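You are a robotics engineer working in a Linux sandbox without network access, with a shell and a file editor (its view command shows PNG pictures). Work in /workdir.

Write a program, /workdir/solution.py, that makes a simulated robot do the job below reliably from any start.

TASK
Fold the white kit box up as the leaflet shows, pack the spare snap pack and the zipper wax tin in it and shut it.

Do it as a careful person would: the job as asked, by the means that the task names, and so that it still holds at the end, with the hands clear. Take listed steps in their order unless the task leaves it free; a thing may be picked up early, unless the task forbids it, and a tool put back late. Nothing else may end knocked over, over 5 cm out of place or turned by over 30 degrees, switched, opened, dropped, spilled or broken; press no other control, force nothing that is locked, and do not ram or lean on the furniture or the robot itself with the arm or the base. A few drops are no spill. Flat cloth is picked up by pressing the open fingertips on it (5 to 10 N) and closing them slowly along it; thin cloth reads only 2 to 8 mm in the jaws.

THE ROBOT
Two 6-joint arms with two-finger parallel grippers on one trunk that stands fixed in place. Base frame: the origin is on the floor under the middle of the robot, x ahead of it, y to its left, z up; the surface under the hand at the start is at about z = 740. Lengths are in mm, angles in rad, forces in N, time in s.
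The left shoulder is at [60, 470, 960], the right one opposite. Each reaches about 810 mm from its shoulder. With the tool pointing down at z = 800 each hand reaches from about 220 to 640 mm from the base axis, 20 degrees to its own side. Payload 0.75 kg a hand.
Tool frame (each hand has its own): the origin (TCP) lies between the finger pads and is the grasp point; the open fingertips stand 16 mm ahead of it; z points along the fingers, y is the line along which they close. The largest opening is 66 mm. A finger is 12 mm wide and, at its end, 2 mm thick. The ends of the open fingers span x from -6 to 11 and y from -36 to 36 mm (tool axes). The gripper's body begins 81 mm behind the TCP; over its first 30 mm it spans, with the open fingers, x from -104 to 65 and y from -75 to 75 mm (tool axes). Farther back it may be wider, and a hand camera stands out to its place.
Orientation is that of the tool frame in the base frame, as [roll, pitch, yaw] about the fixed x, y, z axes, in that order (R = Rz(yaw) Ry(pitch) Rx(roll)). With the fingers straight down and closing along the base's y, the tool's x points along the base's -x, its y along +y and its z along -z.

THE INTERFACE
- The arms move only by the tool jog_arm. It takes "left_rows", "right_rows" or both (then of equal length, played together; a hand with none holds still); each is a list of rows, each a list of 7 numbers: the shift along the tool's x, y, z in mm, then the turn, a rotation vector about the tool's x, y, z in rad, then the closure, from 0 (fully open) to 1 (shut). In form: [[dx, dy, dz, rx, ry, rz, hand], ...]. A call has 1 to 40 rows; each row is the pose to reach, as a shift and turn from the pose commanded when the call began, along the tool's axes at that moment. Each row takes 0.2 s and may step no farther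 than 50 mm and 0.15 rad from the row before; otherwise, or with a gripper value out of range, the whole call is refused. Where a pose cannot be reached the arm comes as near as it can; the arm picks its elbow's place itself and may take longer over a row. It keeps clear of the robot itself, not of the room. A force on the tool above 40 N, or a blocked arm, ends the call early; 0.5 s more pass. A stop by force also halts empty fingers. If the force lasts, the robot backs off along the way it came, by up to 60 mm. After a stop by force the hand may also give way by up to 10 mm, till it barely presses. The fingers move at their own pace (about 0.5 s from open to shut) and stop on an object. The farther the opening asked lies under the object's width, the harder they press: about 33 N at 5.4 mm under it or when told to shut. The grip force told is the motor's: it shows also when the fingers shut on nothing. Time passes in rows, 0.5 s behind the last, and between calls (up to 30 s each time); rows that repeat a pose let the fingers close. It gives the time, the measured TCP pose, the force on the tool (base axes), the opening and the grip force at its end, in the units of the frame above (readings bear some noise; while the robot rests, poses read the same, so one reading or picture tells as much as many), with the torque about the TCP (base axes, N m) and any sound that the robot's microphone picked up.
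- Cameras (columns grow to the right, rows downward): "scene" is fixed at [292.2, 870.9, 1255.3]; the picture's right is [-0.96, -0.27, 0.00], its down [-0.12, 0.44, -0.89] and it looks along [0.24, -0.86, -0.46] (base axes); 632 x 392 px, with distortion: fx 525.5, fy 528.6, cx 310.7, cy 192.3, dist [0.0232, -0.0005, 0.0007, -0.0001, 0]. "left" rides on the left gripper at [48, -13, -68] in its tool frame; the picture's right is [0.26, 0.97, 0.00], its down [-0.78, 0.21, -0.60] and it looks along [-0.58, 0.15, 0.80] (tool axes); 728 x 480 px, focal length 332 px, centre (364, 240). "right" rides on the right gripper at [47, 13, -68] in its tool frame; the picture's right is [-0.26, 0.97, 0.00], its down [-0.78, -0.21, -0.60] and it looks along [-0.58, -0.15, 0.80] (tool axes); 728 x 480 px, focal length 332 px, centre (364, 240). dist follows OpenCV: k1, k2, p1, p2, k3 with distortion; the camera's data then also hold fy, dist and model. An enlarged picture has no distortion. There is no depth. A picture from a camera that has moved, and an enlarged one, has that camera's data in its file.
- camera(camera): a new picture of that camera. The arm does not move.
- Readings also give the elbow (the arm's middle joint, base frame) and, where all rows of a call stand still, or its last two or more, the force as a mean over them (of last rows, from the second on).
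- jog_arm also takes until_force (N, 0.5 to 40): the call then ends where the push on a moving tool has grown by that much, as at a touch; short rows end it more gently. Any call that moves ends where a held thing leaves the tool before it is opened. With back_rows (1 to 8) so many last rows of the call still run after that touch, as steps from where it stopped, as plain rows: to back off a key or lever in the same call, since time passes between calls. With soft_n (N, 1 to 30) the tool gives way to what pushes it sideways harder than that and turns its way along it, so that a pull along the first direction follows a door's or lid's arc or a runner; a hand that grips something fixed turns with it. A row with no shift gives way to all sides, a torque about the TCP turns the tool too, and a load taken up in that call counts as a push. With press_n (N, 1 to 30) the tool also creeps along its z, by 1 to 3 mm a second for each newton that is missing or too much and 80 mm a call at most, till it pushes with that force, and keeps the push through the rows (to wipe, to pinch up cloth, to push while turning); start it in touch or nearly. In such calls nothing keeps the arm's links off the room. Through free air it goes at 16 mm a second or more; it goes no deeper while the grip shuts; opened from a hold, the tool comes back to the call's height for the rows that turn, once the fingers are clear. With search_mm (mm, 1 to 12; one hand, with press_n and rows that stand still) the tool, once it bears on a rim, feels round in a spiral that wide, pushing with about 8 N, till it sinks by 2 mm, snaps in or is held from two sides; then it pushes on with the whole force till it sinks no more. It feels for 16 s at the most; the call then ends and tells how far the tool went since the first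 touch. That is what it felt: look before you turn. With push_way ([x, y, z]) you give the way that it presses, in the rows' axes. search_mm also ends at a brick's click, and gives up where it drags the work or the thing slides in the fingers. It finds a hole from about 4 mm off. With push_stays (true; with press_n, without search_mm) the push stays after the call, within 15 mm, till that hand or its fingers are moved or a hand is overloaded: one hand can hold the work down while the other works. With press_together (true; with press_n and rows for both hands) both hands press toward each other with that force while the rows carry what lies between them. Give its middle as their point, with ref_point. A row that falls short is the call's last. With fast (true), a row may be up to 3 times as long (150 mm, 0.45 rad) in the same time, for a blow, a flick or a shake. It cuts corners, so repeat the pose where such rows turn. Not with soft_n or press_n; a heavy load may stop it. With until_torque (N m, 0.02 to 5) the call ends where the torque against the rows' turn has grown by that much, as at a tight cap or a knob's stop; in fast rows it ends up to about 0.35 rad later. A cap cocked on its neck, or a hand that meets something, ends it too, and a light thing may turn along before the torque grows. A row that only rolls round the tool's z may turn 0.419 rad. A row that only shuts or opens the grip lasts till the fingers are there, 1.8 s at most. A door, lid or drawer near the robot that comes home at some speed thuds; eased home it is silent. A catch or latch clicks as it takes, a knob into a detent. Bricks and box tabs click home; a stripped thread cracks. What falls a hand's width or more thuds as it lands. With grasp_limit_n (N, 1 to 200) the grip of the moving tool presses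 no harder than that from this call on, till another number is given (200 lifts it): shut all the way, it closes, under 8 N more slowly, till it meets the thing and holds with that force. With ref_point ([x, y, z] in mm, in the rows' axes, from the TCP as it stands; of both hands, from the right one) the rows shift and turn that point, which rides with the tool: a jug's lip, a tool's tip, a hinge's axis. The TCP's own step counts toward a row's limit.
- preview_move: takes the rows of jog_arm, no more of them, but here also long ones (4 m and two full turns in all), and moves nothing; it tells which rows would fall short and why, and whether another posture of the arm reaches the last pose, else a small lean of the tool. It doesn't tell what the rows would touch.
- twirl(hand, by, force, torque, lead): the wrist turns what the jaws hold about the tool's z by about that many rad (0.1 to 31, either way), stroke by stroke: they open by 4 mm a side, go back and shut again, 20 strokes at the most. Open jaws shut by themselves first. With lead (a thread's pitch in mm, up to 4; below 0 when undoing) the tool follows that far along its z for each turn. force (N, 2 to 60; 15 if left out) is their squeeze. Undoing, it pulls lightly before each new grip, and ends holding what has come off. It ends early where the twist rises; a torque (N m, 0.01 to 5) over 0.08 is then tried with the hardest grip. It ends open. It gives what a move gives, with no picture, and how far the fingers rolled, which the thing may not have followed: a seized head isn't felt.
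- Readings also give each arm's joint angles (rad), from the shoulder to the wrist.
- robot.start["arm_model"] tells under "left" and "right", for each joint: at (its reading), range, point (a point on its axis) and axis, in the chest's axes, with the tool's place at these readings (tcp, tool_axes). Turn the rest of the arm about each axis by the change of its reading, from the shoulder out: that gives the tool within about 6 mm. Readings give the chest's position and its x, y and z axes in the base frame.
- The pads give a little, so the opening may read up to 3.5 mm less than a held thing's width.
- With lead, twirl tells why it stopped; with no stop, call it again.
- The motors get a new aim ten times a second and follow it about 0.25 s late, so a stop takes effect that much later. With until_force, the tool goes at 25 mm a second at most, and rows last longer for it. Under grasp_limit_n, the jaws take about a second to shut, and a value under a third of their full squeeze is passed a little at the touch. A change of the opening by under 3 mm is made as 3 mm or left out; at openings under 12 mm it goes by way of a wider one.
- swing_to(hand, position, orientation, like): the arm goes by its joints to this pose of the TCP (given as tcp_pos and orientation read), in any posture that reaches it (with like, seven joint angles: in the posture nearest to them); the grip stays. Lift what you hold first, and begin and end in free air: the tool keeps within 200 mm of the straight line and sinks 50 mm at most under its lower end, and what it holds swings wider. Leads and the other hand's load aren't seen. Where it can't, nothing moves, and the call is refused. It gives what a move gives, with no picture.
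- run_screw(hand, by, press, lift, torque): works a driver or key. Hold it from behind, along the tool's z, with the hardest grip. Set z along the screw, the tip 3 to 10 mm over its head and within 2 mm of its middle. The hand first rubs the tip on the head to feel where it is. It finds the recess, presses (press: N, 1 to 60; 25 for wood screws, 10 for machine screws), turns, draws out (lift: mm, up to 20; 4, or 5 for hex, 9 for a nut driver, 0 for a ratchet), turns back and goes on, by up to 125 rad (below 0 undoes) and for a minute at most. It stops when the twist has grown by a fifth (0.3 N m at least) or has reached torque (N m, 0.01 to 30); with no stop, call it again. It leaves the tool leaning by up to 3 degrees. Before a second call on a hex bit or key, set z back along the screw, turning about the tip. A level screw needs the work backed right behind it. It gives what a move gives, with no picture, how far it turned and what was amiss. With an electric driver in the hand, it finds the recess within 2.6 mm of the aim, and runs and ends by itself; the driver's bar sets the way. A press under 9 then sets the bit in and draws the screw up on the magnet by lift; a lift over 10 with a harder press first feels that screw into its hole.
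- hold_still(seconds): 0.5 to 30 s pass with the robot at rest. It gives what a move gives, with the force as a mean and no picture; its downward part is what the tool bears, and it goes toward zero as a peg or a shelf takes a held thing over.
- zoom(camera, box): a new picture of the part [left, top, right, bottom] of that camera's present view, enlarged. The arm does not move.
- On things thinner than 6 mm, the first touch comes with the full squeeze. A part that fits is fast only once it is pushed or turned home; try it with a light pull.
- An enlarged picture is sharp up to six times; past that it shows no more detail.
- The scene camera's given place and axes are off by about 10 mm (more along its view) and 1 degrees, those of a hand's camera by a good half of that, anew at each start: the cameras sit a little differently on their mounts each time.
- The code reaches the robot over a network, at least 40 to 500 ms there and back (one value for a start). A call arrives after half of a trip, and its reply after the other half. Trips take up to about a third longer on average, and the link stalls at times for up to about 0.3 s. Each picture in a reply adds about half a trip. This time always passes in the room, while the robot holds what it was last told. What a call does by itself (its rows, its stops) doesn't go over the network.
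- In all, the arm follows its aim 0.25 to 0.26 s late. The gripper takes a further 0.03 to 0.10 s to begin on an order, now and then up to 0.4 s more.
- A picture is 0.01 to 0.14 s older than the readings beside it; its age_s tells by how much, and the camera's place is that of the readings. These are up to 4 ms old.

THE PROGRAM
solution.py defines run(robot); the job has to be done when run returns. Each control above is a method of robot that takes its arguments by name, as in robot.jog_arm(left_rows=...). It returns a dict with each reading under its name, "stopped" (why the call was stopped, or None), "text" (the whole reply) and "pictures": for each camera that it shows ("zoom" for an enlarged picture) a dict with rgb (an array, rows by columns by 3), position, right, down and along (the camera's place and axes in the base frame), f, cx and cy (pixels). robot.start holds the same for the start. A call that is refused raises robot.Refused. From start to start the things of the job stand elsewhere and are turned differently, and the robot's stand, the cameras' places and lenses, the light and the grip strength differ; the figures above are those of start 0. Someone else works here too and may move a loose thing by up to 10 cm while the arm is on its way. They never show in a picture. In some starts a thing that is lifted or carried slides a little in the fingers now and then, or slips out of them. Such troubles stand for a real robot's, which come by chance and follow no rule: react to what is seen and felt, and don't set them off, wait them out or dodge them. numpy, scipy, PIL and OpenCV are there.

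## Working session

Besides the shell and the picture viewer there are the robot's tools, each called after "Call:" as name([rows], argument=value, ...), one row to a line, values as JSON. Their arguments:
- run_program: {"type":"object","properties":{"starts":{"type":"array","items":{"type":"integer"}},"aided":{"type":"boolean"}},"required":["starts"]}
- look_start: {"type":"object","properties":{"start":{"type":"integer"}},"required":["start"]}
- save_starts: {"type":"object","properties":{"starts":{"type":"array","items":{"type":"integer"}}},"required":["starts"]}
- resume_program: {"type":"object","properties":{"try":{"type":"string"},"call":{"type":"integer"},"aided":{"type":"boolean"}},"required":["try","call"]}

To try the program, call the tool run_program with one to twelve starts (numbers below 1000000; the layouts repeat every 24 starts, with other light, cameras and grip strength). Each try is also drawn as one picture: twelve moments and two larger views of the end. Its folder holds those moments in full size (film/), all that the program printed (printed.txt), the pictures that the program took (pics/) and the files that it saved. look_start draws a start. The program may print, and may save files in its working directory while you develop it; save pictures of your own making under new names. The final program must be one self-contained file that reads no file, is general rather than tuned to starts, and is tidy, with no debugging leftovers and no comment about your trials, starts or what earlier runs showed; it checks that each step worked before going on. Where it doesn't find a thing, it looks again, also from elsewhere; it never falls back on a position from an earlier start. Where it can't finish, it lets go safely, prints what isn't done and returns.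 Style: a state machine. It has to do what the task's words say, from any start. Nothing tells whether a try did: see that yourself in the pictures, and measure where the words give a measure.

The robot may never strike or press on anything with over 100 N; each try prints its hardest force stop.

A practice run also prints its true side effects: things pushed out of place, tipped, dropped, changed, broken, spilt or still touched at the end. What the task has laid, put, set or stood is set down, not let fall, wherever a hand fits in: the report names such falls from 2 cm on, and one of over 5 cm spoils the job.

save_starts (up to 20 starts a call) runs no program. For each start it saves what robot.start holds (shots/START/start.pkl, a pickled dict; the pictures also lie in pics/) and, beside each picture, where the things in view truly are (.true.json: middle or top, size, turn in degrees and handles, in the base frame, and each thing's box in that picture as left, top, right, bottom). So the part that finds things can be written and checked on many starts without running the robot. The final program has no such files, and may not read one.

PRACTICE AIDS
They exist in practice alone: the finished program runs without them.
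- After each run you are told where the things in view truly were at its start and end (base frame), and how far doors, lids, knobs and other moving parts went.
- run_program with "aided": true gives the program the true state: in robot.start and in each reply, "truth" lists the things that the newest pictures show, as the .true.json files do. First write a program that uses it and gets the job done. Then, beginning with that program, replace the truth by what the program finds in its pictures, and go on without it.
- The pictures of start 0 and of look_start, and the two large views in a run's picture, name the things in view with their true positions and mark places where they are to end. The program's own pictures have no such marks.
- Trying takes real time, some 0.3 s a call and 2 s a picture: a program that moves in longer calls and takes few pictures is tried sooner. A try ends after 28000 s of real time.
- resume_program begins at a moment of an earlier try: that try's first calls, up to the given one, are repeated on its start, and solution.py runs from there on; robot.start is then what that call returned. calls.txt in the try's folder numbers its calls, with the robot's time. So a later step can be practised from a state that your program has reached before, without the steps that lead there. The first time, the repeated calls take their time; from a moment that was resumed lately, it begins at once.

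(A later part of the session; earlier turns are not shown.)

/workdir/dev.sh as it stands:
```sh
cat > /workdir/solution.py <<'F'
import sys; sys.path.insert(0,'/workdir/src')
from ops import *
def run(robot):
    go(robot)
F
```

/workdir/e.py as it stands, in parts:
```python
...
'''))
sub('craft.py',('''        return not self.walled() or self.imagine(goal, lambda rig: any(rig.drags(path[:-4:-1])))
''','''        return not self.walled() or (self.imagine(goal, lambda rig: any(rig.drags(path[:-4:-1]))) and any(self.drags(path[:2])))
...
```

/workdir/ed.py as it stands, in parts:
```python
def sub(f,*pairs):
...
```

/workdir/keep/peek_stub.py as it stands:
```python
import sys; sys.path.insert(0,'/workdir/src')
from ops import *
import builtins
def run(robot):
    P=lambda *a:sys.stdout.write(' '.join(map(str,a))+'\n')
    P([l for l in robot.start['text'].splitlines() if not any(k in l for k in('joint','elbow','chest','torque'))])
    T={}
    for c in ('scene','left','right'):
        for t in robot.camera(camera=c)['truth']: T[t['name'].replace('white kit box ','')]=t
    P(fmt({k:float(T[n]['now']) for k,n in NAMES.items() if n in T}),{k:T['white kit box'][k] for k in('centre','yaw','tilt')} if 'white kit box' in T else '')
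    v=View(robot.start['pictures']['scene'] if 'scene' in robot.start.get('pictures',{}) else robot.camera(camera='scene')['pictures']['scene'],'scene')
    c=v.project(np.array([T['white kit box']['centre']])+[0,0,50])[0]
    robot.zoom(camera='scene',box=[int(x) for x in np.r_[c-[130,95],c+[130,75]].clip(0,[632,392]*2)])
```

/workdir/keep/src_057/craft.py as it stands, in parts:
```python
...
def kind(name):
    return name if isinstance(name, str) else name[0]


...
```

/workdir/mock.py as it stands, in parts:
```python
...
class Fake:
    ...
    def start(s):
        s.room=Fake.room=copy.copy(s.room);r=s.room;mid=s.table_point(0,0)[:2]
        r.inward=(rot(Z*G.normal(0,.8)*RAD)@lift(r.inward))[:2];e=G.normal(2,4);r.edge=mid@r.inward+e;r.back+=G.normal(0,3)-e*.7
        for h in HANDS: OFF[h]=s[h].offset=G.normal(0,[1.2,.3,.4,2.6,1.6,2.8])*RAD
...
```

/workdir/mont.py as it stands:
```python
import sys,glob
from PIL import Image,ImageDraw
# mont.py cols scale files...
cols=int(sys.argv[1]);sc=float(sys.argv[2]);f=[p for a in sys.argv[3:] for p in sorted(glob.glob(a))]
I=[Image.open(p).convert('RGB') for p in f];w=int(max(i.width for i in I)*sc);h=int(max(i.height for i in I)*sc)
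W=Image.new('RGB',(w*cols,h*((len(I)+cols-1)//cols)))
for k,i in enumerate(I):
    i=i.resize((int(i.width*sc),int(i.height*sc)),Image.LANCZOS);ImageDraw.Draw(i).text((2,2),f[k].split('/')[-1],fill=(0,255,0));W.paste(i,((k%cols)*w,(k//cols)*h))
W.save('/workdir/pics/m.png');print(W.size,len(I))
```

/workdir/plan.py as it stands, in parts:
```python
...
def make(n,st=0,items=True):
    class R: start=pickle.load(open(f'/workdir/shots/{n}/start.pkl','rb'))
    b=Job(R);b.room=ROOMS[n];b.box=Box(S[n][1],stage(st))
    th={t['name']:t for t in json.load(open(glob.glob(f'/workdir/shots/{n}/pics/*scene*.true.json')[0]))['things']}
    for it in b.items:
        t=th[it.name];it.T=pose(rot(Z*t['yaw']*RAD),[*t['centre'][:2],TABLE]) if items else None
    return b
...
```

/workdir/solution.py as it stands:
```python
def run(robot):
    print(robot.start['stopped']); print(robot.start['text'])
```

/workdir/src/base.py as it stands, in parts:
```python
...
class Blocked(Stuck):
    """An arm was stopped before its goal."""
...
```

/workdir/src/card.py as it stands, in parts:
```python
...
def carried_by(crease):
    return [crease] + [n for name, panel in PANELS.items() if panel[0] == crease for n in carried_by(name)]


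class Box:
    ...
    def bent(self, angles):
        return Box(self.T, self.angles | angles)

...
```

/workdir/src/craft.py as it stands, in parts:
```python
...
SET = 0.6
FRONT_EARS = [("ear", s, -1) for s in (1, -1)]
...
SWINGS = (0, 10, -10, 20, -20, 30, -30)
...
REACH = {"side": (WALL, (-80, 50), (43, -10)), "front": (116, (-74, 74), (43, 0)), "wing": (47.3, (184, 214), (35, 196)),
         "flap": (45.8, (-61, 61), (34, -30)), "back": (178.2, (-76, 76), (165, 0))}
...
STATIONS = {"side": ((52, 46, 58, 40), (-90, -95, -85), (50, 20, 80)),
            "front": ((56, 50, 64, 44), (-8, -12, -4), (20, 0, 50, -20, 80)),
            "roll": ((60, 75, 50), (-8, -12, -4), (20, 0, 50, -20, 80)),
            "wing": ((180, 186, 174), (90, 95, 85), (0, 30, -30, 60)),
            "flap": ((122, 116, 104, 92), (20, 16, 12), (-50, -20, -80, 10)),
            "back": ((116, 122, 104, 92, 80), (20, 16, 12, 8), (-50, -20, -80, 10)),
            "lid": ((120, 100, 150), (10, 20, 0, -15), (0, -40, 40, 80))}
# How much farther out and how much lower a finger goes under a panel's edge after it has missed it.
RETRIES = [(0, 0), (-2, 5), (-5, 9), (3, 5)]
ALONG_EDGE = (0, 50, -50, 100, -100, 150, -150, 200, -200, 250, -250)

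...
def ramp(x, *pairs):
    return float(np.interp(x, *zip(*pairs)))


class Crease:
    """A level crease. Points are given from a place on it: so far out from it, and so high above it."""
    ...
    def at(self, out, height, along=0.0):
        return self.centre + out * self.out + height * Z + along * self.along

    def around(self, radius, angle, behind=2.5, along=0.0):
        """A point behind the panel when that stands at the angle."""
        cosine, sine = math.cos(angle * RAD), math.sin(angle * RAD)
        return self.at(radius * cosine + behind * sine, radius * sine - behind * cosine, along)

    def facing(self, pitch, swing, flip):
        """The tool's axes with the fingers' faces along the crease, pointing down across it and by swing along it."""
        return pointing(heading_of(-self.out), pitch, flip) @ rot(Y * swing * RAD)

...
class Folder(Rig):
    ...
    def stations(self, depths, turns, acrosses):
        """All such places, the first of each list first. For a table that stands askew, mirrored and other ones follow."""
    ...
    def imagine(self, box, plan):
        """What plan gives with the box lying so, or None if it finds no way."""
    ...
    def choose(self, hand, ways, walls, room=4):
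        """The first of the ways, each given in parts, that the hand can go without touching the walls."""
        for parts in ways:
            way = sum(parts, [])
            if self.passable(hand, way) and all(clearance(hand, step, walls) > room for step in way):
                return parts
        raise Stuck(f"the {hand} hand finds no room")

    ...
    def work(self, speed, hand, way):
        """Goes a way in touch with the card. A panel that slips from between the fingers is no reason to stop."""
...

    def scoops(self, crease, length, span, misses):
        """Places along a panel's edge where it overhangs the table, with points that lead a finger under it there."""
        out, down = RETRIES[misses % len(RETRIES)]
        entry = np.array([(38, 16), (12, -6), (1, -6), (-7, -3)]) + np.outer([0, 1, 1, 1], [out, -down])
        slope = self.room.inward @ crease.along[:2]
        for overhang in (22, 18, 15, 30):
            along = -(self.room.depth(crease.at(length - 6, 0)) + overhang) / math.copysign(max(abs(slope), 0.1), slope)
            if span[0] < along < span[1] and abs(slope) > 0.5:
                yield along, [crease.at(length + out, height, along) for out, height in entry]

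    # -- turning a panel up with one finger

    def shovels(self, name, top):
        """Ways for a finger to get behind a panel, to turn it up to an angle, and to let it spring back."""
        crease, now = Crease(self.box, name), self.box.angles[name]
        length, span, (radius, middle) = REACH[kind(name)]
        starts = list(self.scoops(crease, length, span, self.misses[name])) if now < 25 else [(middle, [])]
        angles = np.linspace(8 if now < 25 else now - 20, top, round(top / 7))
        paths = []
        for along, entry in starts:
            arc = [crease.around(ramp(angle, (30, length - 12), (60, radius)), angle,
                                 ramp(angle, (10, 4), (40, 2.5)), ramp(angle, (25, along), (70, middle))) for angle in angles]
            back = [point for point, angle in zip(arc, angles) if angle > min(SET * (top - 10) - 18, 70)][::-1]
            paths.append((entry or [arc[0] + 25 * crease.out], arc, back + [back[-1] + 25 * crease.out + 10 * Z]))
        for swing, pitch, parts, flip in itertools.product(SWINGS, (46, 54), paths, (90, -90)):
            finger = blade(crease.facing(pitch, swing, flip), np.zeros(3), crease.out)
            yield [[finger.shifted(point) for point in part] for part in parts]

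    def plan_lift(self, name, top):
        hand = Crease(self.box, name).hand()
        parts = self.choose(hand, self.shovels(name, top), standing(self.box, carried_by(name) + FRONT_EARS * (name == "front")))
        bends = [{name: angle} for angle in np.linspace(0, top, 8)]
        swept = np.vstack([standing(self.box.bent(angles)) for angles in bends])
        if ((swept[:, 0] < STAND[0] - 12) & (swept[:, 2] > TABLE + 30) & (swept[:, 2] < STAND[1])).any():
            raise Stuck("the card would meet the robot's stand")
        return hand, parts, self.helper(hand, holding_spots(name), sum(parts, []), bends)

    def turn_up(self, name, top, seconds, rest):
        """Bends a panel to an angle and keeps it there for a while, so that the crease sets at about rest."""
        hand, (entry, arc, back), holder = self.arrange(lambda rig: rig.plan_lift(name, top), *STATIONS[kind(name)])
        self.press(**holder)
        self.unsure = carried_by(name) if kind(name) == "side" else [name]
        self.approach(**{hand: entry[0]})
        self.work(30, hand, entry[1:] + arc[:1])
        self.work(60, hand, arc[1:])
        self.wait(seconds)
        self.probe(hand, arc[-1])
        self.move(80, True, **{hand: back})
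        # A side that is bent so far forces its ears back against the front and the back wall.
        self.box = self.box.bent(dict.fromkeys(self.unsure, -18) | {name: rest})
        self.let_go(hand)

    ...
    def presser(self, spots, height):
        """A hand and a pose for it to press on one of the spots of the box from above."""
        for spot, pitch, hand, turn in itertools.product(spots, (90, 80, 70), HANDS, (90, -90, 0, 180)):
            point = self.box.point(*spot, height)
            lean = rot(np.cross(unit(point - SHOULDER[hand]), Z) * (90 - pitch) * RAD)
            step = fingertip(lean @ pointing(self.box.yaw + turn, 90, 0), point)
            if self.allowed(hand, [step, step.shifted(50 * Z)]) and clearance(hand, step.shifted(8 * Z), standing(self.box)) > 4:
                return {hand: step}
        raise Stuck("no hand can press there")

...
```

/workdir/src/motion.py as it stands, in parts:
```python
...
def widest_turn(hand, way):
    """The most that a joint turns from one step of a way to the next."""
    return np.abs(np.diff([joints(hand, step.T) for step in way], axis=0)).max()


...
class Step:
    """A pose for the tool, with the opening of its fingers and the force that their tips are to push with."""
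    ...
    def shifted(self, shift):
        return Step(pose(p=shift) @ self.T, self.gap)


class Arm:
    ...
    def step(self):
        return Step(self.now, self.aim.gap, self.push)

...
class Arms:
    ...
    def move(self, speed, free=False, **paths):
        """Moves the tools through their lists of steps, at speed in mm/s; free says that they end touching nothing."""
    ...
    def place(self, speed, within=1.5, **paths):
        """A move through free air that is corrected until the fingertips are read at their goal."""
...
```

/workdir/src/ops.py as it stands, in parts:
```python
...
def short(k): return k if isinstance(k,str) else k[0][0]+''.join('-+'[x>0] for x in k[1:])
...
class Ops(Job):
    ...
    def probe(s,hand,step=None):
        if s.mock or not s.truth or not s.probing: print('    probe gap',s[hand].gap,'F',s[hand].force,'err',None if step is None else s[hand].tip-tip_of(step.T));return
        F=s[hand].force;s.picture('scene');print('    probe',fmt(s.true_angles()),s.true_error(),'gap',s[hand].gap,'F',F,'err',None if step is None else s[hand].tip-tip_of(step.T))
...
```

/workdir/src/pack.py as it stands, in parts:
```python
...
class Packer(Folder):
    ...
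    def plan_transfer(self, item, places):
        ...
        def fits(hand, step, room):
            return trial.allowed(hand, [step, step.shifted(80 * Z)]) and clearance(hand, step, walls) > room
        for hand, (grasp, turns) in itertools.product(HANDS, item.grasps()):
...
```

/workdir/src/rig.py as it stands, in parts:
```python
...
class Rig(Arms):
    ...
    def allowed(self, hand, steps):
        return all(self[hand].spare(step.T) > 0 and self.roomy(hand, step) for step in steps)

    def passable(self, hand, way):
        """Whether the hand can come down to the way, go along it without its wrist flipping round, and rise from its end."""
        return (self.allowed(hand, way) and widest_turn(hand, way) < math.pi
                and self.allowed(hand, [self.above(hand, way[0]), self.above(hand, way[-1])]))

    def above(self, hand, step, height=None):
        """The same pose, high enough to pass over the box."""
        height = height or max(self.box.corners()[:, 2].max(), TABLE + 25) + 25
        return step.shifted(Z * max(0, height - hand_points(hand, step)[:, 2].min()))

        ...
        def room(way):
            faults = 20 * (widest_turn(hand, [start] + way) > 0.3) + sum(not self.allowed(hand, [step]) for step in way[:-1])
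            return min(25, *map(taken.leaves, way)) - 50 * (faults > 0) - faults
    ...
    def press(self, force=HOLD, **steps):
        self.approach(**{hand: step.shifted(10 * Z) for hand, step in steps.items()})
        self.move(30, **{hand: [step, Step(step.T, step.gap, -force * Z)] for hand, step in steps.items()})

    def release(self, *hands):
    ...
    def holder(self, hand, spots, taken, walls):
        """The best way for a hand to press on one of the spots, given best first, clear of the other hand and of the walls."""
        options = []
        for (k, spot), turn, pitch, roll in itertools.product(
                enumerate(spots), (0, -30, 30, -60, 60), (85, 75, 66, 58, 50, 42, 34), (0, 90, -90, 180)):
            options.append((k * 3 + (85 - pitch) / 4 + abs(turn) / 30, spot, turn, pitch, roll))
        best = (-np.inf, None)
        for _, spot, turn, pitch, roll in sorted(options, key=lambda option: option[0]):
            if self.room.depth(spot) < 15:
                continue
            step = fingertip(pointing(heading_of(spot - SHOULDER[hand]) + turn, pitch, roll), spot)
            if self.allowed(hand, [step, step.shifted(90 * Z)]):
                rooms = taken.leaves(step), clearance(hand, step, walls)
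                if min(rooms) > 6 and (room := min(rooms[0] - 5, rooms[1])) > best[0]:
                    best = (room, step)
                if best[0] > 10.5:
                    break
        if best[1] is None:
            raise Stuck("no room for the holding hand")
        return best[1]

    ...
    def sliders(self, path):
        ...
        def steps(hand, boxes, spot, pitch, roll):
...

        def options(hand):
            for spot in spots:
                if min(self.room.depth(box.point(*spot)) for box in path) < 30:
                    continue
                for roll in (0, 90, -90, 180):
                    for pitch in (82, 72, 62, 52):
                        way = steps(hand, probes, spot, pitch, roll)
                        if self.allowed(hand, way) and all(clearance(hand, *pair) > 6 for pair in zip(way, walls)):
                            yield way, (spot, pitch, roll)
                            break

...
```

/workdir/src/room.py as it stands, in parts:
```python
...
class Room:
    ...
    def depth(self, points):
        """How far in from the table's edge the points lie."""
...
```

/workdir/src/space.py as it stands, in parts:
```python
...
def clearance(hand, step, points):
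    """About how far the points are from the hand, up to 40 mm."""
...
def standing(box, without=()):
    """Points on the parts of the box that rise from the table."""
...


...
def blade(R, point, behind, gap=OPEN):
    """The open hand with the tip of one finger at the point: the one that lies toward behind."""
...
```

Call:
resume_program(try="080_start480004", call=132)

```text
start 480004: the program ran to its end; ended at 289 s after 0 calls; force stops 0; side effects: none; picture: runs/085_start480004/film.png
truly, at the start (base frame, mm): white kit box middle [414.0, 115.0, 741.0], turned 136.0 degrees; spare snap pack middle [574.0, -359.0, 749.0], turned -75.0 degrees; white kit box inside top [413.0, 113.0, 743.0], turned 136.0 degrees; zipper wax tin middle [341.0, -245.0, 749.0], turned -121.0 degrees; white kit box back wall middle [349.0, 47.0, 741.0], turned to -0.0 degrees (shut 90.0, open 0.0); white kit box right back ear middle [268.0, 127.0, 741.0], turned to 0.0 degrees (shut 90.0, open 0.0); white kit box lid middle [287.0, -18.0, 741.0], turned to -0.0 degrees (shut 90.0, open 0.0); white kit box left back ear middle [432.0, -31.0, 741.0], turned to 0.0 degrees (shut 90.0, open 0.0); white kit box right side middle [332.0, 194.0, 741.0], turned to 0.0 degrees (shut 90.0, open 0.0); white kit box right lid wing middle [211.0, 51.0, 741.0], turned to 0.0 degrees (shut 90.0, open 0.0); white kit box left side middle [497.0, 35.0, 741.0], turned to -0.0 degrees (shut 90.0, open 0.0); white kit box left lid wing middle [359.0, -91.0, 741.0], turned to 0.0 degrees (shut 90.0, open 0.0); white kit box front wall middle [480.0, 183.0, 741.0], turned to -0.0 degrees (shut 90.0, open 0.0); white kit box lid flap middle [229.0, -78.0, 741.0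], turned to 0.0 degrees (shut 90.0, open 0.0); white kit box right front ear middle [396.0, 260.0, 741.0], turned to -0.0 degrees (shut 90.0, open 0.0); white kit box wall top middle [501.0, 205.0, 741.0], turned to -0.0 degrees (shut 90.0, open 0.0)
truly, at the end (base frame, mm): white kit box middle [320.0, 45.0, 742.0], turned -97.0 degrees; spare snap pack middle [574.0, -359.0, 749.0], turned -75.0 degrees; white kit box inside top [322.0, 45.0, 743.0], turned -97.0 degrees; zipper wax tin middle [341.0, -245.0, 749.0], turned -121.0 degrees; white kit box left side middle [331.0, 131.0, 769.0], turned to 89.2 degrees (shut 90.0, open 0.0); white kit box front wall middle [226.0, 57.0, 741.0], turned to -0.1 degrees (shut 90.0, open 0.0); white kit box left front ear middle [243.0, 155.0, 769.0], turned to -25.6 degrees (shut 90.0, open 0.0); white kit box wall top middle [196.0, 60.0, 741.0], turned to 0.1 degrees (shut 90.0, open 0.0); white kit box back wall middle [413.0, 33.0, 742.0], turned to 0.0 degrees (shut 90.0, open 0.0); white kit box left back ear middle [421.0, 132.0, 769.0], turned to -25.5 degrees (shut 90.0, open 0.0); white kit box inner wall middle [165.0, 64.0, 741.0], turned to 0.0 degrees (shut 90.0, open 0.0); white kit box right side middle [306.0, -68.0, 742.0], turned to 0.1 degrees (shut 90.0, open 0.0); white kit box right front ear middle [214.0, -57.0, 742.0], turned to 0.0 degrees (shut 90.0, open 0.0); white kit box right back ear middle [397.0, -80.0, 742.0], turned to 0.0 degrees (shut 90.0, open 0.0); white kit box lid middle [502.0, 22.0, 742.0], turned to -0.0 degrees (shut 90.0, open 0.0); white kit box left lid wing middle [517.0, 123.0, 742.0], turned to 0.1 degrees (shut 90.0, open 0.0)
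truly, parts that move: white kit box back wall turns from 90 (shut) to 0 (open) degrees: -0 at the start, -0 to -0 on the way, 0 at the end; white kit box right back ear turns from 90 (shut) to 0 (open) degrees: 0 at the start, 0 to 0 on the way, 0 at the end; white kit box lid turns from 90 (shut) to 0 (open) degrees: -0 at the start, -0 to -0 on the way, -0 at the end; white kit box left back ear turns from 90 (shut) to 0 (open) degrees: 0 at the start, -25.5 to 0 on the way, -25.5 at the end; white kit box right side turns from 90 (shut) to 0 (open) degrees: 0 at the start, 0 to 0.1 on the way, 0.1 at the end; white kit box right lid wing turns from 90 (shut) to 0 (open) degrees: 0 at the start, 0 to 0 on the way, 0 at the end; white kit box left side turns from 90 (shut) to 0 (open) degrees: -0 at the start, -0 to 89.2 on the way, 89.2 at the end; white kit box left lid wing turns from 90 (shut) to 0 (open) degrees: 0 at the start, 0 to 0.1 on the way, 0.1 at the end
None
time_s: 288.8
left_tcp_pos: [312.1, 76.9, 800.4]
left_orientation: [-2.584, 0.049, -2.066]
left_ft_force: [-1.2, 1.1, 2.3]
left_torque: [0.16, -0.07, 0.15]
left_finger_gap: 0.0
left_finger_force: 25.4
left_joint angles: [1.154, 0.475, 0.0, 1.967, -0.967, 0.447, 3.051]
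left_elbow: [136.9, 296.1, 1199.0]
left hand out of reach, approached as far as the arm can: row 3 (row 3: joint 6 at its end (1 is at the shoulder); short by 16.0 mm and 0.017 rad)
right_tcp_pos: [325.2, -225.4, 995.3]
right_orientation: [-3.105, 0.269, -1.946]
right_ft_force: [2.6, 1.1, -1.0]
right_torque: [0.06, -0.02, 0.01]
right_finger_gap: 66.0
right_finger_force: 0.1
right_joint angles: [0.691, -0.127, 0.0, 1.96, 0.11, 1.059, -0.543]
right_elbow: [76.2, -456.9, 1264.8]
left joints allow a turn about the tool's z of: [3.84, 0.0]
chest position: [-0.2, 0.1, 959.8]
chest axes: [[1.0, 0.0, 0.0], [0.0, 1.0, 0.0], [0.0, 0.0, 1.0]]
```

```bash
cd /workdir; cat ed.py; cat t59.py; grep -h "^#-- folding" runs/0[5-8]*/log.txt | sed 's/ call.*//' | sed "s/, -\?1//g" | sort | uniq -c
```

```text
def sub(f,*pairs):
    s=open('/workdir/src/'+f).read()
    for a,b in pairs:
        if isinstance(a,tuple):
            i=s.index(a[0]);j=s.index(a[1],i) if a[1] else len(s);s=s[:i]+b+s[j:]
        else:
            assert s.count(a)==1,(f,a,s.count(a));s=s.replace(a,b)
    open('/workdir/src/'+f,'w').write(s)
from plan import *
import re
from collections import defaultdict
S=defaultdict(list)
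for d in sorted(glob.glob('runs/07[5-9]_*')+glob.glob('runs/081_*')):
    if not os.path.exists(d+'/looks.pkl'): continue
    f=open(d+'/looks.pkl','rb')
    while 1:
        try: L=pickle.load(f)
        except Exception: break
        c=L['creases']
        if len(c)==1 and kind(c[0]) in('flap','back','wing','front') and L['true']:
            D=inv(L['before'].T)@L['box'].T;A=L['true']
            S[kind(c[0])].append(f"{D[1,3] if kind(c[0])!='wing' else D[0,3]*c[0][1]:.0f}:{A.get(c[0],-1):.0f}"+(f"/{A.get('lid',0):.0f}" if abs(A.get('lid',0))>1 else ''))
for k,v in S.items(): print(k,*v)
    250 #-- folding ('ear') 1
     10 #-- folding ('ear') 2
      2 #-- folding ('ear') 3
      2 #-- folding ('ear') 4
      2 #-- folding ('ear') 5
    130 #-- folding ('side') 1
     40 #-- folding ('side') 2
      4 #-- folding ('side') 3
      3 #-- folding ('side') 4
      3 #-- folding ('side') 5
      2 #-- folding ('side') 6
    116 #-- folding ('wing') 1
     12 #-- folding ('wing') 2
     58 #-- folding back 1
      8 #-- folding back 2
      1 #-- folding back 3
      1 #-- folding back 4
      1 #-- folding back 5
      1 #-- folding back 6
     58 #-- folding flap 1
      1 #-- folding flap 2
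     62 #-- folding front 1
```

```bash
cd /workdir; python - <<'E'
from ed import sub
sub('rig.py',
 ('''        return (self.allowed(hand, way) and widest_turn(hand, way) < math.pi
                and self.allowed(hand, [self.above(hand, way[0]), self.above(hand, way[-1])]))
''','''        if not self.allowed(hand, way):
            return False
        first, last = self.above(hand, way[0]), self.above(hand, way[-1])
        return self.allowed(hand, [first, last]) and widest_turn(hand, [first, *way, last]) < math.pi
'''),
 ('''        self.move(30, **{hand: [step, Step(step.T, step.gap, -force * Z)] for hand, step in steps.items()})
''','''        if not self.move(30, **{hand: [step, Step(step.T, step.gap, -force * Z)] for hand, step in steps.items()}):
            raise Blocked("a finger was stopped before it bore on the card")
'''),
 ('''            if self.allowed(hand, [step, step.shifted(90 * Z)]):
                rooms''','''            if self.passable(hand, [step]):
                rooms'''),
 ('''                        if self.allowed(hand, way) and all(clearance(hand, *pair) > 6''','''                        if self.passable(hand, way) and all(clearance(hand, *pair) > 6'''),
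 )
sub('craft.py',
 ('''            if self.allowed(hand, [step, step.shifted(50 * Z)]) and clearance''','''            if self.passable(hand, [step]) and clearance'''),
 )
sub('pack.py',
 ('''            return trial.allowed(hand, [step, step.shifted(80 * Z)]) and clearance(hand, step, walls) > room''',
  '''            return trial.passable(hand, [step]) and clearance(hand, step, walls) > room'''))
E
W=3000 python brief.py runs/07[5-9]_* runs/081_* | grep -o "^[0-9_a-z]*\|| [a-z0-9-]*@[0-9]* [^|]*| [a-z0-9-]*#[0-9]@[0-9]*[^|]*" | tr '\n' ' ' | cut -c1-5000; python t59.py
```

```text
075_start24 | gettingonw@38 fit0.16 | side-1#2@51 SLIDE fit0.11 s-=88 e--=-18 e-+=-18  | gettingonw@143 fit0.04 | ear-11#2@156 e-+=94  | gettingonw@303 | rollingfro#2@311 !click, click'] front=90 top=81 inner=98  | gettingonw@358 fit0.08 | wing-1#2@371 CARRY w-=98  | gettingonw@485 fit0.11 | back#2@498 back=40  | gettingonw@537 | takingzipp#2@545  | takingspar@569 {slip spare snap pack 8 21 [ 480.9 -256.8  } <the spare snap pack is not in the fingers.> | gettingonw#2@585  | gettingonw@618 fit0.06 | loweringli#2@631  075_start26 | gettingonw@40 | side-1#2@48 SLIDE fit0.09 SLIDE SLIDE s-=90 e--=-30 e-+=-30  | side1@122 CARRY CARRY ~box s+=81 | side1#2@182 s+=94 e+-=-41 e++=-41  | gettingonw@208 fit0.04 | ear-11#2@221 s-=83 e-+=93  | gettingonw@374 fit0.09 | rollingfro#2@387 !click, click'] front=90 top=80 inner=99  | gettingonw@431 fit0.15 | wing-1#2@444 CARRY w-=95  | gettingonw@558 fit0.03 | back#2@571 back=40 SEARCH  | gettingonw@616 | takingzipp#2@624  | takingspar@651 {slip spare snap pack 1 19 [ 396.7 -238.2  } <the spare snap pack is not in the fingers.> | gettingonw#2@666  | gettingonw@703 fit0.06 | loweringli#2@716  | tuckingfla@727 back=90 lid=56 (est lid=62) fit0.54 | tuckingfla#2@748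 lid=91 flap=88 (est back=94) lid=95 END done 075_start27 | gettingonw@40 fit0.11 | side-1#2@53 SLIDE fit0.09 s-=89 e--=-23 e-+=-23  | gettingonw@144 fit0.03 | ear-11#2@157 s-=84 e-+=93  | gettingonw@309 fit0.06 | rollingfro#2@322 !click, click'] front=90 top=80 inner=99  | gettingonw@369 fit0.21 | wing-1#2@382 CARRY w-=97  | gettingonw@497 | back#2@505 back=39  | gettingonw@546 | takingzipp#2@554  | takingspar@580 {slip spare snap pack 18 18 [418.9 -47.6 81} <the spare snap pack is not in the fingers.> | gettingonw#2@595  | gettingonw@634 fit0.12 | loweringli#2@647  | tuckingfla@659 back=90 lid=59 | tuckingfla#2@677 back=85 lid=66 lid=95 flap=85 END done 075_start29 | gettingonw@40 fit0.05 | side-1#2@53 SLIDE fit0.07 s-=89 e--=-24 e-+=-24  | gettingonw@145 fit0.15 | ear-11#2@158 s-=82 e-+=92  | gettingonw@314 fit0.03 | rollingfro#2@327 !click, click'] front=90 top=80 inner=100  | gettingonw@373 fit0.09 | wing-1#2@386 CARRY w-=97  | gettingonw@497 fit0.11 | back#2@510 back=39 flap=58 SEARCH  | gettingonw@553 SEARCH | takingzipp#2@565  | takingspar@592 {slip spare snap pack 7 18 [ 464.2 -161.   } <the spare snap pack is not in the fingers.> | gettingonw#2@605  075_start31 | gettingonw@41 fit0.05 | side-1#2@54 SLIDE fit0.06 SLIDE s-=90 e--=-29 e-+=-29 (est e--=-23)  | side1@114 CARRY CARRY CARRY CARRY CARRY s+=83 | side1#2@222 s+=94 e+-=-37 e++=-37  | gettingonw@252 | ear-11#2@260 s-=83 e-+=93  | gettingonw@415 fit0.08 | rollingfro#2@428 !click, click'] front=90 top=80 inner=100  | gettingonw@474 fit0.08 | wing-1#2@487 CARRY w-=99  | gettingonw@598 fit0.12 | back#2@611 back=40  | gettingonw@651 SEARCH <the zipper wax tin is not to be seen.> | gettingonw#2@687 SEARCH <the zipper wax tin is not to be seen.>  075_start39 | gettingonw@40 fit0.11 | side-1#2@53 SLIDE fit0.11 s-=90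 e--=-29 e-+=-29  | gettingonw@165 fit0.05 | ear-11#2@178 s-=84 e-+=93  | gettingonw@347 fit0.02 | rollingfro#2@360 !click, click'] front=90 top=80 inner=99  | gettingonw@407 fit0.01 | wing-1#2@420 CARRY w-=100  | gettingonw@531 fit0.12 | back#2@544 back=39  | gettingonw@586 SEARCH | takingzipp#2@598 <the box seems to have been moved.>  | takingspar@663 {slip spare snap pack 1 6 [ 500.  -234.5  8} <the spare snap pack is not in the fingers.> | gettingonw#3@678  | gettingonw@717 fit0.12 | loweringli#2@731 <the box seems to have been moved.>  076_start39 077_start110 | takingspar@61 | side-1#2@86 SLIDE SLIDE fit0.09 s-=86 e--=-11 e-+=-11  | side1@146 CARRY | side1#2@189 s+=84 e+-=-8 e++=-8  | wing1@553 | wing1#2@579 CARRY w+=96  | back@662 CARRY CARRY back=40 flap=59 | takingzipp#2@721  | tuckingfla@790 back=90 lid=65 | tuckingfla#2@809 back=84 lid=56 flap=66  077_start134 | takingspar@65 | side-1#2@90 SLIDE SLIDE fit0.40 s-=86 e--=-13 e-+=-13  | side1@150 CARRY s+=84 e+-=-6 e++=-6 | side1#2@190 e+-=-13 e++=-13  | back@667 CARRY !left hand out of reach, approached as  CARRY back=41 flap=59 | takingzipp#2@725  | gettingonw@760 | takingspar#3@768  077_start158 | takingspar@61 | side-1#2@86 SLIDE SLIDE fit0.10 s-=86 e--=-13 e-+=-13  | side1@145 CARRY s+=84 e+-=-6 e++=-6 | side1#2@189 s+=88 e+-=-15 e++=-15  | flap@538 CARRY flap=40 | flap#2@581 CARRY CARRY flap=64  | back@640 CARRY CARRY back=40 flap=59 | takingzipp#2@696  077_start62 | takingspar@63 | side-1#2@90 SLIDE SLIDE fit0.12 s-=86 e--=-12 e-+=-12  | side1@150 CARRY | side1#2@192 s+=84 e+-=-7 e++=-7  | wing-1@505 CARRY w-=91 | wing-1#2@549 w-=102  | wing1@574 CARRY w+=91 | wing1#2@614 CARRY w+=102  | back@699 CARRY CARRY back=41 w+=98 CARRY | takingzipp#2@773  078_start110 079_start240000 | side1@80 CARRY s+=84 e+-=-6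 e++=-6 | side1#2@123 s+=91 e+-=-29 e++=-29  | gettingonw@483 | takingzipp#2@491  079_start240002 | side1@113 CARRY CARRY CARRY s+=83 | side1#2@186 s+=93 e+-=-35 e++=-35  | gettingonw@5
front 2:44 1:90 1:47 3:90 0:90 4:47 2:90 -0:90 4:45 2:90 0:90 5:43 4:90 0:90 7:45 2:90 0:90 5:45 3:90 1:90 5:45 2:90 1:90 2:47 2:90 0:90 3:46 6:90 0:90 1:43 1:90 -0:90 5:43 1:90 -0:90 4:44 6:90 0:90 2:43 2:90 -1:90 2:45 1:90 0:90
wing -0:97 -2:98 1:99 -6:94 -2:98 -1:96 -3:98 -3:96 -3:100 -3:93 -1:98 -0:95 -3:99 -3:97 -2:94 0:99 -1:99 -5:95 -2:98 -4:96 -2:93 -1:102 -2:99 -1:95 -3:98 -6:4 -2:98 -1:94 -1:100 -2:97 -3:96
flap -8:58 -6:59 -7:60 -6:62 -9:57 -6:60 -7:60 -5:63 -5:62 -4:62 -8:59 -5:60 -5:64 -6:51 -7:58
back -10:40 -9:40 -10:40 -9:39 -8:40 -12:39 -10:39 -8:40 -8:40 -11:39 -9:39 -10:38 -11:39 -5:41 -10:39
```

```bash
cd /workdir; cat > t61.py <<'E'
from plan import *
import craft
for n in (0,4,18,7,14):
  for name,st,top in ((('side',-1),0,158),(('side',1),0,158),('front',2,92),(('wing',-1),4,168),(('wing',1),4,168),('flap',5,120),('back',6,97)):
    b=make(n,st,False)
    if name==('side',1): b.box=b.box.bent({('side',-1):88,('ear',-1,1):-20,('ear',-1,-1):-20})
    row=[]
    for box in itertools.islice(b.stations(*STATIONS[kind(name)]),8):
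        s=''
        for d in (8,5,2.5,0):
            craft.RETRIES[:]=[(-d/2,d)]
            def plan(r):
                hand = Crease(r.box, name).hand()
                return r.choose(hand, r.shovels(name, top), standing(r.box, carried_by(name) + FRONT_EARS * (name == "front")))
            s+='#' if b.imagine(box,plan) else '.'
        row.append(s)
    print(n,round(b.room.edge),round(b.room.back),short(name),*row)
E
time python t61.py
```

```text
0 309 362 s- #### #### .### #### #### .### #### ####
0 309 362 s+ #### #### #### #### #### #### .... ####
0 309 362 front #### #### #### #### #### #### #### ####
0 309 362 w- #### #### #### #### #### #### #### ####
0 309 362 w+ #### #### #### #### #### #### #### ####
0 309 362 flap #### #### #### #### #### #### .... ####
0 309 362 back #### #### #### #### #### #### .... ####
4 257 355 s- ...# ...# .... ..## ...# .... .### ..##
4 257 355 s+ ...# ...# .### ..## ...# .### .... ..##
4 257 355 front .### .### ..## .### .### #.## .### .###
4 257 355 w- ..## ..## ...# ...# ..## ...# .### ...#
4 257 355 w+ ..## ..## .### ...# ..## .### .... ...#
4 257 355 flap ..## .### .... ..## ..## .... .... .###
4 257 355 back ..## ..## ..## ..## ..## ..## .... ..##
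18 295 354 s- #### #### .... #### #### .... #### ####
18 295 354 s+ #### #### #### #### #### #### .... ####
18 295 354 front #### #### #### #### #### #### #### ####
18 295 354 w- #### #### #### #### #### #### #### ####
18 295 354 w+ #### #### #### #### #### #### #### ####
18 295 354 flap #### #### #### #### #### #### .... ####
18 295 354 back #### #### #### #### #### #### .... ####
7 256 361 s- ...# ...# .... ..## ...# .... ...# ..##
7 256 361 s+ ...# ...# .### ..## ...# .### .... ..##
7 256 361 front .### .### ..## .### .### ..## .### .###
7 256 361 w- ..## ..## ...# ...# ..## ...# .### ...#
7 256 361 w+ ..## ..## .### ...# ..## .#.# .... ...#
7 256 361 flap ..## .### .... ..## ..## .... .... .###
7 256 361 back ..## ..## ..## ..## ..## ..## .... ..##
14 311 331 s- ..## #### #### ..## ..## .### .### ####
14 311 331 s+ #### #### #### #### #### #### #### ####
14 311 331 front #### #### #### #### #### #### #### ####
14 311 331 w- #### #### .... .... .... .... #### ####
14 311 331 w+ .... .... .... .... .... .... .... ....
14 311 331 flap #### #### #### #### #### #### .... ####
14 311 331 back #### #### .... .... .... #### .... ####
real	0m40.377s
user	0m40.152s
sys	0m0.272s
```

```bash
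cd /workdir; python - <<'E'
from ed import sub
sub('craft.py',
 ('''# How much farther out and how much lower a finger goes under a panel's edge after it has missed it.
RETRIES = [(0, 0), (-2, 5), (-5, 9), (3, 5)]
''','''# How far below the table's top a finger goes in under a panel's edge: the deepest that there is room for.
DIPS = (12, 8.5, 6)
'''),
 (('    def scoops(','    # -- turning a panel up'),'''    def scoops(self, crease, length, span, dip):
        """Places along a panel's edge where it overhangs the table, with points that lead a finger under it there."""
        entry = [(38, 16), (15 - dip / 2, -dip), (4 - dip / 2, -dip), (-4 - dip / 2, 3 - dip)]
        slope = self.room.inward @ crease.along[:2]
        for overhang in (22, 18, 15, 30):
            along = -(self.room.depth(crease.at(length - 6, 0)) + overhang) / math.copysign(max(abs(slope), 0.1), slope)
            if span[0] < along < span[1] and abs(slope) > 0.5:
                yield along, [crease.at(length + out, height, along) for out, height in entry]

'''),
 (('    def shovels(','        bends = [{name: angle}'),'''    def shovels(self, name, top, dip):
        """Ways for a finger to get behind a panel, to turn it up to an angle, and to let it spring back."""
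        crease, now = Crease(self.box, name), self.box.angles[name]
        length, span, (radius, middle) = REACH[kind(name)]
        starts = list(self.scoops(crease, length, span, dip)) if now < 25 else [(middle, [])]
        angles = np.linspace(8 if now < 25 else now - 20, top, round(top / 7))
        # The lid's edge sticks to the finger while they meet steeply, and a push along the lid would buckle its crease.
        radii = [(20, length - 4 - dip / 2), (45, length - 12)] if name == "back" else [(30, length - 12)]
        paths = []
        for along, entry in starts:
            arc = [crease.around(ramp(angle, *radii, (60, radius)), angle,
                                 ramp(angle, (10, 4), (40, 2.5)), ramp(angle, (25, along), (70, middle))) for angle in angles]
            back = [point for point, angle in zip(arc, angles) if angle > min(SET * (top - 10) - 18, 70)][::-1]
            paths.append((entry or [arc[0] + 25 * crease.out], arc, back + [back[-1] + 25 * crease.out + 10 * Z]))
        for swing, pitch, parts, flip in itertools.product(SWINGS, (46, 54), paths, (90, -90)):
            finger = blade(crease.facing(pitch, swing, flip), np.zeros(3), crease.out)
            yield [[finger.shifted(point) for point in part] for part in parts]

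    def plan_lift(self, name, top):
        hand, ways = Crease(self.box, name).hand(), (way for dip in DIPS for way in self.shovels(name, top, dip))
        parts = self.choose(hand, ways, standing(self.box, carried_by(name) + FRONT_EARS * (name == "front")))
'''),
 ('''        self.work(30, hand, entry[1:] + arc[:1])
''','''        entry = [step.shifted(-min(4, 2 * self.misses[name]) * Z) for step in entry[1:]]
        if entry and not self.place(40, 1, **{hand: entry[:-1]}):
            raise Blocked("a finger did not get under the card")
        self.probe(hand, entry[-2] if entry else None)
        self.work(30, hand, entry[-1:] + arc[:1])
'''))
E
grep -n "def track" -A32 src/sight.py; ls runs/081_start480018/*.pkl | tr '\n' ' '; grep "== state" runs/081_start480004/log.txt | tr '\n' ' '
```

```text
254:def track(views, guesses, creases):
255-    """Fits the box near the best of the guesses. The given creases may be at any angle, the others have hardly changed."""
256-    def fit(box, mm):
257-        loose = {crease: 1.5 for crease, angle in box.angles.items() if angle and crease not in ("top", "inner")}
258-        found = Fit(views, box, ON_TABLE, loose | dict.fromkeys(creases, 6), mm, 0.003)
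259-        return agreement(found.views, found.box), found
260-    score, best = max((fit(box, 20) for box in guesses), key=lambda option: option[0])
261-    for crease in creases * min(2, len(creases)):
262-        angles = np.arange(*RANGES[kind(crease)], 3.0)
263-        others = [best.box.bent({crease: angle}) for angle in angles if abs(angle - best.box.angles[crease]) > 8]
264-        rough, other = max(((agreement(best.views, box), box) for box in others), key=lambda option: option[0])
265-        if rough > score - 15:
266-            more, found = fit(other, 6)
267-            if more > score + 20:
268-                score, best = more, found
269-    return best
270-
271-
272-def find_again(views, box):
273-    """The best fit of a box that is not where it was thought to be."""
274-    guesses = [guess for view in views for guess in search_box(view, box, 250, 85)[:3]]
275-    fits = [Fit(views, guess, ON_TABLE * 4, mm=30, shake=0.003) for guess in guesses]
276-    return max(fits, key=lambda fit: fit.count * fit.share)
runs/081_start480018/looks.pkl runs/081_start480018/state_122.pkl runs/081_start480018/state_148.pkl runs/081_start480018/state_173.pkl runs/081_start480018/state_200.pkl runs/081_start480018/state_227.pkl runs/081_start480018/state_269.pkl runs/081_start480018/state_296.pkl runs/081_start480018/state_310.pkl runs/081_start480018/state_349.pkl runs/081_start480018/state_36.pkl runs/081_start480018/state_372.pkl runs/081_start480018/state_413.pkl runs/081_start480018/state_436.pkl runs/081_start480018/state_458.pkl runs/081_start480018/state_476.pkl runs/081_start480018/state_496.pkl runs/081_start480018/state_520.pkl runs/081_start480018/state_531.pkl runs/081_start480018/state_543.pkl runs/081_start480018/state_81.pkl #== state sides call 37 #==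 state sides call 127 #== state sides call 170 #== state ears call 170 #== state ears call 195 #== state ears call 223 #== state ears call 249 #== state ears call 276 #== state front call 276 #== state front call 335 #== state roll call 335 #== state lock call 362 #== state wings call 375 #== state wings call 416 #== state wings call 440 #== state wings call 466 #== state flap call 466 #== state flap call 507 #== state back call 507 #== state back call 531 #== state pack call 531 #== state pack call 552 #== state pack call 570 #== state pack call 595 #== state lower call 595 #== state tuck call 602 #== state shut call 612 
```

```bash
cd /workdir; sed -n 440,480p runs/080_start480014/calls.txt | tr '\n' ';'; cat runs/080_start480014/printed.txt | cut -c1-200 | head; cat mockall.sh; sh dev.sh; (W=3000 ./mockall.sh $(seq 0 13) $(seq 15 23) > /tmp/mocks.txt 2>&1 &)
```

```text
440 977.6 s jog_arm;441 977.6 s camera;442 977.7 s zoom;443 977.9 s camera;444 978.0 s camera;445 985.9 s jog_arm;446 989.0 s jog_arm;447 989.0 s zoom;448 990.8 s jog_arm;449 991.6 s jog_arm;450 992.4 s jog_arm;451 993.3 s jog_arm;452 996.5 s jog_arm;453 997.3 s jog_arm;454 998.0 s jog_arm;455 999.8 s jog_arm;456 1001.3 s jog_arm;457 1003.4 s jog_arm;458 1003.5 s camera;459 1003.6 s zoom;460 1003.7 s camera;461 1003.8 s camera;462 1007.2 s jog_arm;463 1011.0 s jog_arm;464 1011.0 s zoom;465 1012.8 s jog_arm;466 1013.6 s jog_arm;467 1014.4 s jog_arm;468 1016.2 s jog_arm;469 1017.0 s jog_arm;470 1017.6 s jog_arm;471 1018.6 s jog_arm;472 1019.6 s jog_arm;473 1021.3 s jog_arm;474 1025.1 s jog_arm;475 1025.2 s camera;476 1025.3 s zoom;477 1025.4 s camera;478 1025.5 s camera;479 1038.6 s camera;480 1038.7 s camera;While rolling the front wall in: an arm was stopped on its way.
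While rolling the front wall in: the box is not to be seen.
While rolling the front wall in: the box is not to be seen.
While rolling the front wall in: the box is not to be seen.
While rolling the front wall in: the box is not to be seen.
While rolling the front wall in: the box is not to be seen.
While rolling the front wall in: the box is not to be seen.
While rolling the front wall in: the box is not to be seen.
Giving up, as getting on with rolling the front wall in did not work. Not done: rolling the front wall in, locking its tabs, folding the lid's wings, folding the lid's flap, raising the back wall, pac
#!/bin/bash
# mockall.sh starts...
cd /workdir; printf '%s\n' "$@" | xargs -P2 -I{} sh -c 'python mock.py {} > /tmp/mock_{}.txt 2>&1'; for n in "$@"; do sed 's/#//g; s/\. */ /g' /tmp/mock_$n.txt | cut -c1-${W:-700}; done
```

```bash
cd /workdir; sed -e "s/if not any(k in l for k in('joint','elbow','chest','torque'))/if not any(k in l for k in('joint angles','elbow','chest','torque'))/" -i keep/peek_stub.py; sleep 420; cat /tmp/mocks.txt | grep -o "WARN[^]]*\]\|END.*\|While[^.]*" | tr '\n' ' '
```

```text
(no output)
```

```bash
cd /workdir; while pgrep -f mock.py >/dev/null; do sleep 5; done; cat /tmp/mocks.txt | grep -o "WARN[^]]*\]\|END.*\|While[^.]*" | tr '\n' ' '; cp keep/peek_stub.py solution.py
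```

```text
END done 0 ok 347 calls 791 s; cpu 38 WARN call 64 {'hands': 1 9} ['sides', 'bend', 'turn_up', 'work', 'move'] END done 1 ok 365 calls 821 s; cpu 101 END done 2 ok 366 calls 824 s; cpu 54 END done 3 ok 358 calls 826 s; cpu 48 END done 4 ok 368 calls 859 s; cpu 47 END done 5 ok 368 calls 828 s; cpu 62 WARN call 264 {'hands': 1 8} ['wings', 'bend', 'turn_up', 'work', 'move'] END done 6 ok 368 calls 841 s; cpu 54 END done 7 ok 357 calls 820 s; cpu 49 WARN call 326 {'right back': 1} ['fetch', 'fetch', 'approach', 'travel', 'move'] END done 8 ok 368 calls 837 s; cpu 50 END done 9 ok 349 calls 816 s; cpu 41 WARN call 322 {'right back': 15} ['fetch', 'fetch', 'approach', 'travel', 'move'] END done 10 ok 364 calls 824 s; cpu 35 END done 11 ok 347 calls 801 s; cpu 46 WARN call 140 {'right stand': 1} ['ears', 'fold_ear', 'approach', 'place', 'move'] END done 12 ok 365 calls 823 s; cpu 52 END done 13 ok 356 calls 818 s; cpu 46 END done 15 ok 348 calls 816 s; cpu 38 END done 16 ok 357 calls 820 s; cpu 47 END done 17 ok 347 calls 807 s; cpu 37 WARN call 324 {'right back': 23} ['fetch', 'fetch', 'approach', 'travel', 'move'] END done 18 ok 366 calls 840 s; cpu 40 END done 19 ok 366 calls 830 s; cpu 57 END done 20 ok 347 calls 783 s; cpu 38 WARN call 315 {'right back': 1} ['fetch', 'fetch', 'approach', 'travel', 'move'] END done 21 ok 357 calls 813 s; cpu 36 END done 22 ok 359 calls 826 s; cpu 34 END done 23 ok 358 calls 832 s; cpu 33 
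```

Call:
resume_program(try="080_start480014", call=468, aided=true)

```text
start 480014: the program ran to its end; ended at 1017 s after 5 calls; force stops 1, the hardest at 40 N; side effects: wj kit box is still touched; picture: runs/086_start480014/film.png
truly, at the start (base frame, mm): white kit box middle [416.0, 293.0, 741.0], turned 67.0 degrees; spare snap pack middle [585.0, 110.0, 749.0], turned -9.0 degrees; white kit box inside top [414.0, 294.0, 743.0], turned 67.0 degrees; zipper wax tin middle [437.0, 85.0, 749.0], turned -76.0 degrees; kit box leaflet middle [440.0, 625.0, 873.0], turned -38.0 degrees; white kit box right back ear middle [374.0, 434.0, 741.0], turned to 0.0 degrees (shut 90.0, open 0.0); white kit box right lid wing middle [283.0, 459.0, 741.0], turned to 0.0 degrees (shut 90.0, open 0.0); white kit box right side middle [460.0, 399.0, 741.0], turned to 0.0 degrees (shut 90.0, open 0.0); white kit box back wall middle [329.0, 330.0, 741.0], turned to -0.0 degrees (shut 90.0, open 0.0); white kit box lid middle [247.0, 364.0, 741.0], turned to 0.0 degrees (shut 90.0, open 0.0); white kit box lid flap middle [169.0, 396.0, 741.0], turned to 0.0 degrees (shut 90.0, open 0.0); white kit box right front ear middle [545.0, 363.0, 741.0], turned to -0.0 degrees (shut 90.0, open 0.0); white kit box left lid wing middle [205.0, 270.0, 741.0], turned to 0.0 degrees (shut 90.0, open 0.0); white kit box left back ear middle [287.0, 224.0, 741.0], turned to 0.0 degrees (shut 90.0, open 0.0); white kit box front wall middle [503.0, 257.0, 741.0], turned to -0.0 degrees (shut 90.0, open 0.0); white kit box left side middle [372.0, 188.0, 741.0], turned to 0.0 degrees (shut 90.0, open 0.0)
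truly, at the end (base frame, mm): white kit box middle [422.0, 91.0, 741.0], turned 33.0 degrees; spare snap pack middle [320.0, 533.0, 749.0], turned 59.0 degrees; white kit box inside top [421.0, 92.0, 743.0], turned 33.0 degrees; white kit box back wall middle [370.0, 170.0, 742.0], turned to 0.2 degrees (shut 90.0, open 0.0); white kit box left back ear middle [339.0, 109.0, 771.0], turned to 95.4 degrees (shut 90.0, open 0.0); white kit box right back ear middle [437.0, 175.0, 771.0], turned to 92.4 degrees (shut 90.0, open 0.0); white kit box left side middle [347.0, 42.0, 769.0], turned to 85.8 degrees (shut 90.0, open 0.0); white kit box right side middle [496.0, 139.0, 769.0], turned to 85.4 degrees (shut 90.0, open 0.0); white kit box lid middle [321.0, 244.0, 742.0], turned to -0.3 degrees (shut 90.0, open 0.0); white kit box left front ear middle [405.0, 7.0, 771.0], turned to 93.7 degrees (shut 90.0, open 0.0); white kit box right front ear middle [505.0, 72.0, 771.0], turned to 94.3 degrees (shut 90.0, open 0.0); white kit box front wall middle [470.0, 17.0, 759.0], turned to 39.6 degrees (shut 90.0, open 0.0); white kit box left lid wing middle [234.0, 191.0, 742.0], turned to 0.3 degrees (shut 90.0, open 0.0); white kit box right lid wing middle [405.0, 303.0, 742.0], turned to 0.2 degrees (shut 90.0, open 0.0); white kit box wall top middle [483.0, -3.0, 779.0], turned to 1.1 degrees (shut 90.0, open 0.0); white kit box inner wall middle [495.0, -22.0, 799.0], turned to 1.1 degrees (shut 90.0, open 0.0)
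truly, parts that move: white kit box right back ear turns from 90 (shut) to 0 (open) degrees: 0 at the start, -20.4 to 157.2 on the way, 92.4 at the end; white kit box right lid wing turns from 90 (shut) to 0 (open) degrees: 0 at the start, 0 to 0.5 on the way, 0.2 at the end; white kit box right side turns from 90 (shut) to 0 (open) degrees: 0 at the start, 0 to 143.8 on the way, 85.4 at the end; white kit box back wall turns from 90 (shut) to 0 (open) degrees: -0 at the start, -3.5 to 1.2 on the way, 0.2 at the end; white kit box lid turns from 90 (shut) to 0 (open) degrees: 0 at the start, -0.3 to 5.6 on the way, -0.3 at the end; white kit box lid flap turns from 90 (shut) to 0 (open) degrees: 0 at the start, 0 to 0 on the way, 0 at the end; white kit box right front ear turns from 90 (shut) to 0 (open) degrees: -0 at the start, -20.5 to 160.5 on the way, 94.3 at the end; white kit box left lid wing turns from 90 (shut) to 0 (open) degrees: 0 at the start, 0 to 0.3 on the way, 0.3 at the end
['time_s: 1016.2', 'left_tcp_pos: [388.1, 138.0, 753.7]', 'left_orientation: [-2.344, 0.027, -2.927]', 'left_ft_force: [3.9, -4.6, 18.1]', 'left_finger_gap: 0.0', 'left_finger_force: 16.2', 'right_tcp_pos: [318.7, -240.3, 996.8]', 'right_orientation: [-3.133, 0.22, -2.04]', 'right_ft_force: [0.9, 1.5, -0.1]', 'right_finger_gap: 65.8', 'right_finger_force: 0.0', "left joints allow a turn about the tool's z of: [1.92, -4.014]", 'stops so far: 1, the hardest at 40 N']
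front=40 top=1 inner=1 s-=86 e--=94 e-+=95 s+=85 e+-=94 e++=92 {'centre': [421.0, 90.0, 742.0], 'yaw': 33.0, 'tilt': 0}
```

```bash
cd /workdir; ls runs/086_start480014/pics | tail -12 | tr '\n' ' '; python mont.py 2 0.75 $(ls runs/086_start480014/pics/*.png | tail -5 | grep -v "_scene" ) ; cat > solution.py <<'E'
def run(robot):
    print(robot.start['stopped'])
E
```

```text
519_scene.json 519_scene.png 520_left.json 520_left.png 521_right.json 521_right.png 522_scene.json 522_scene.png 523_zoom.json 523_zoom.png (1092, 720) 3
```

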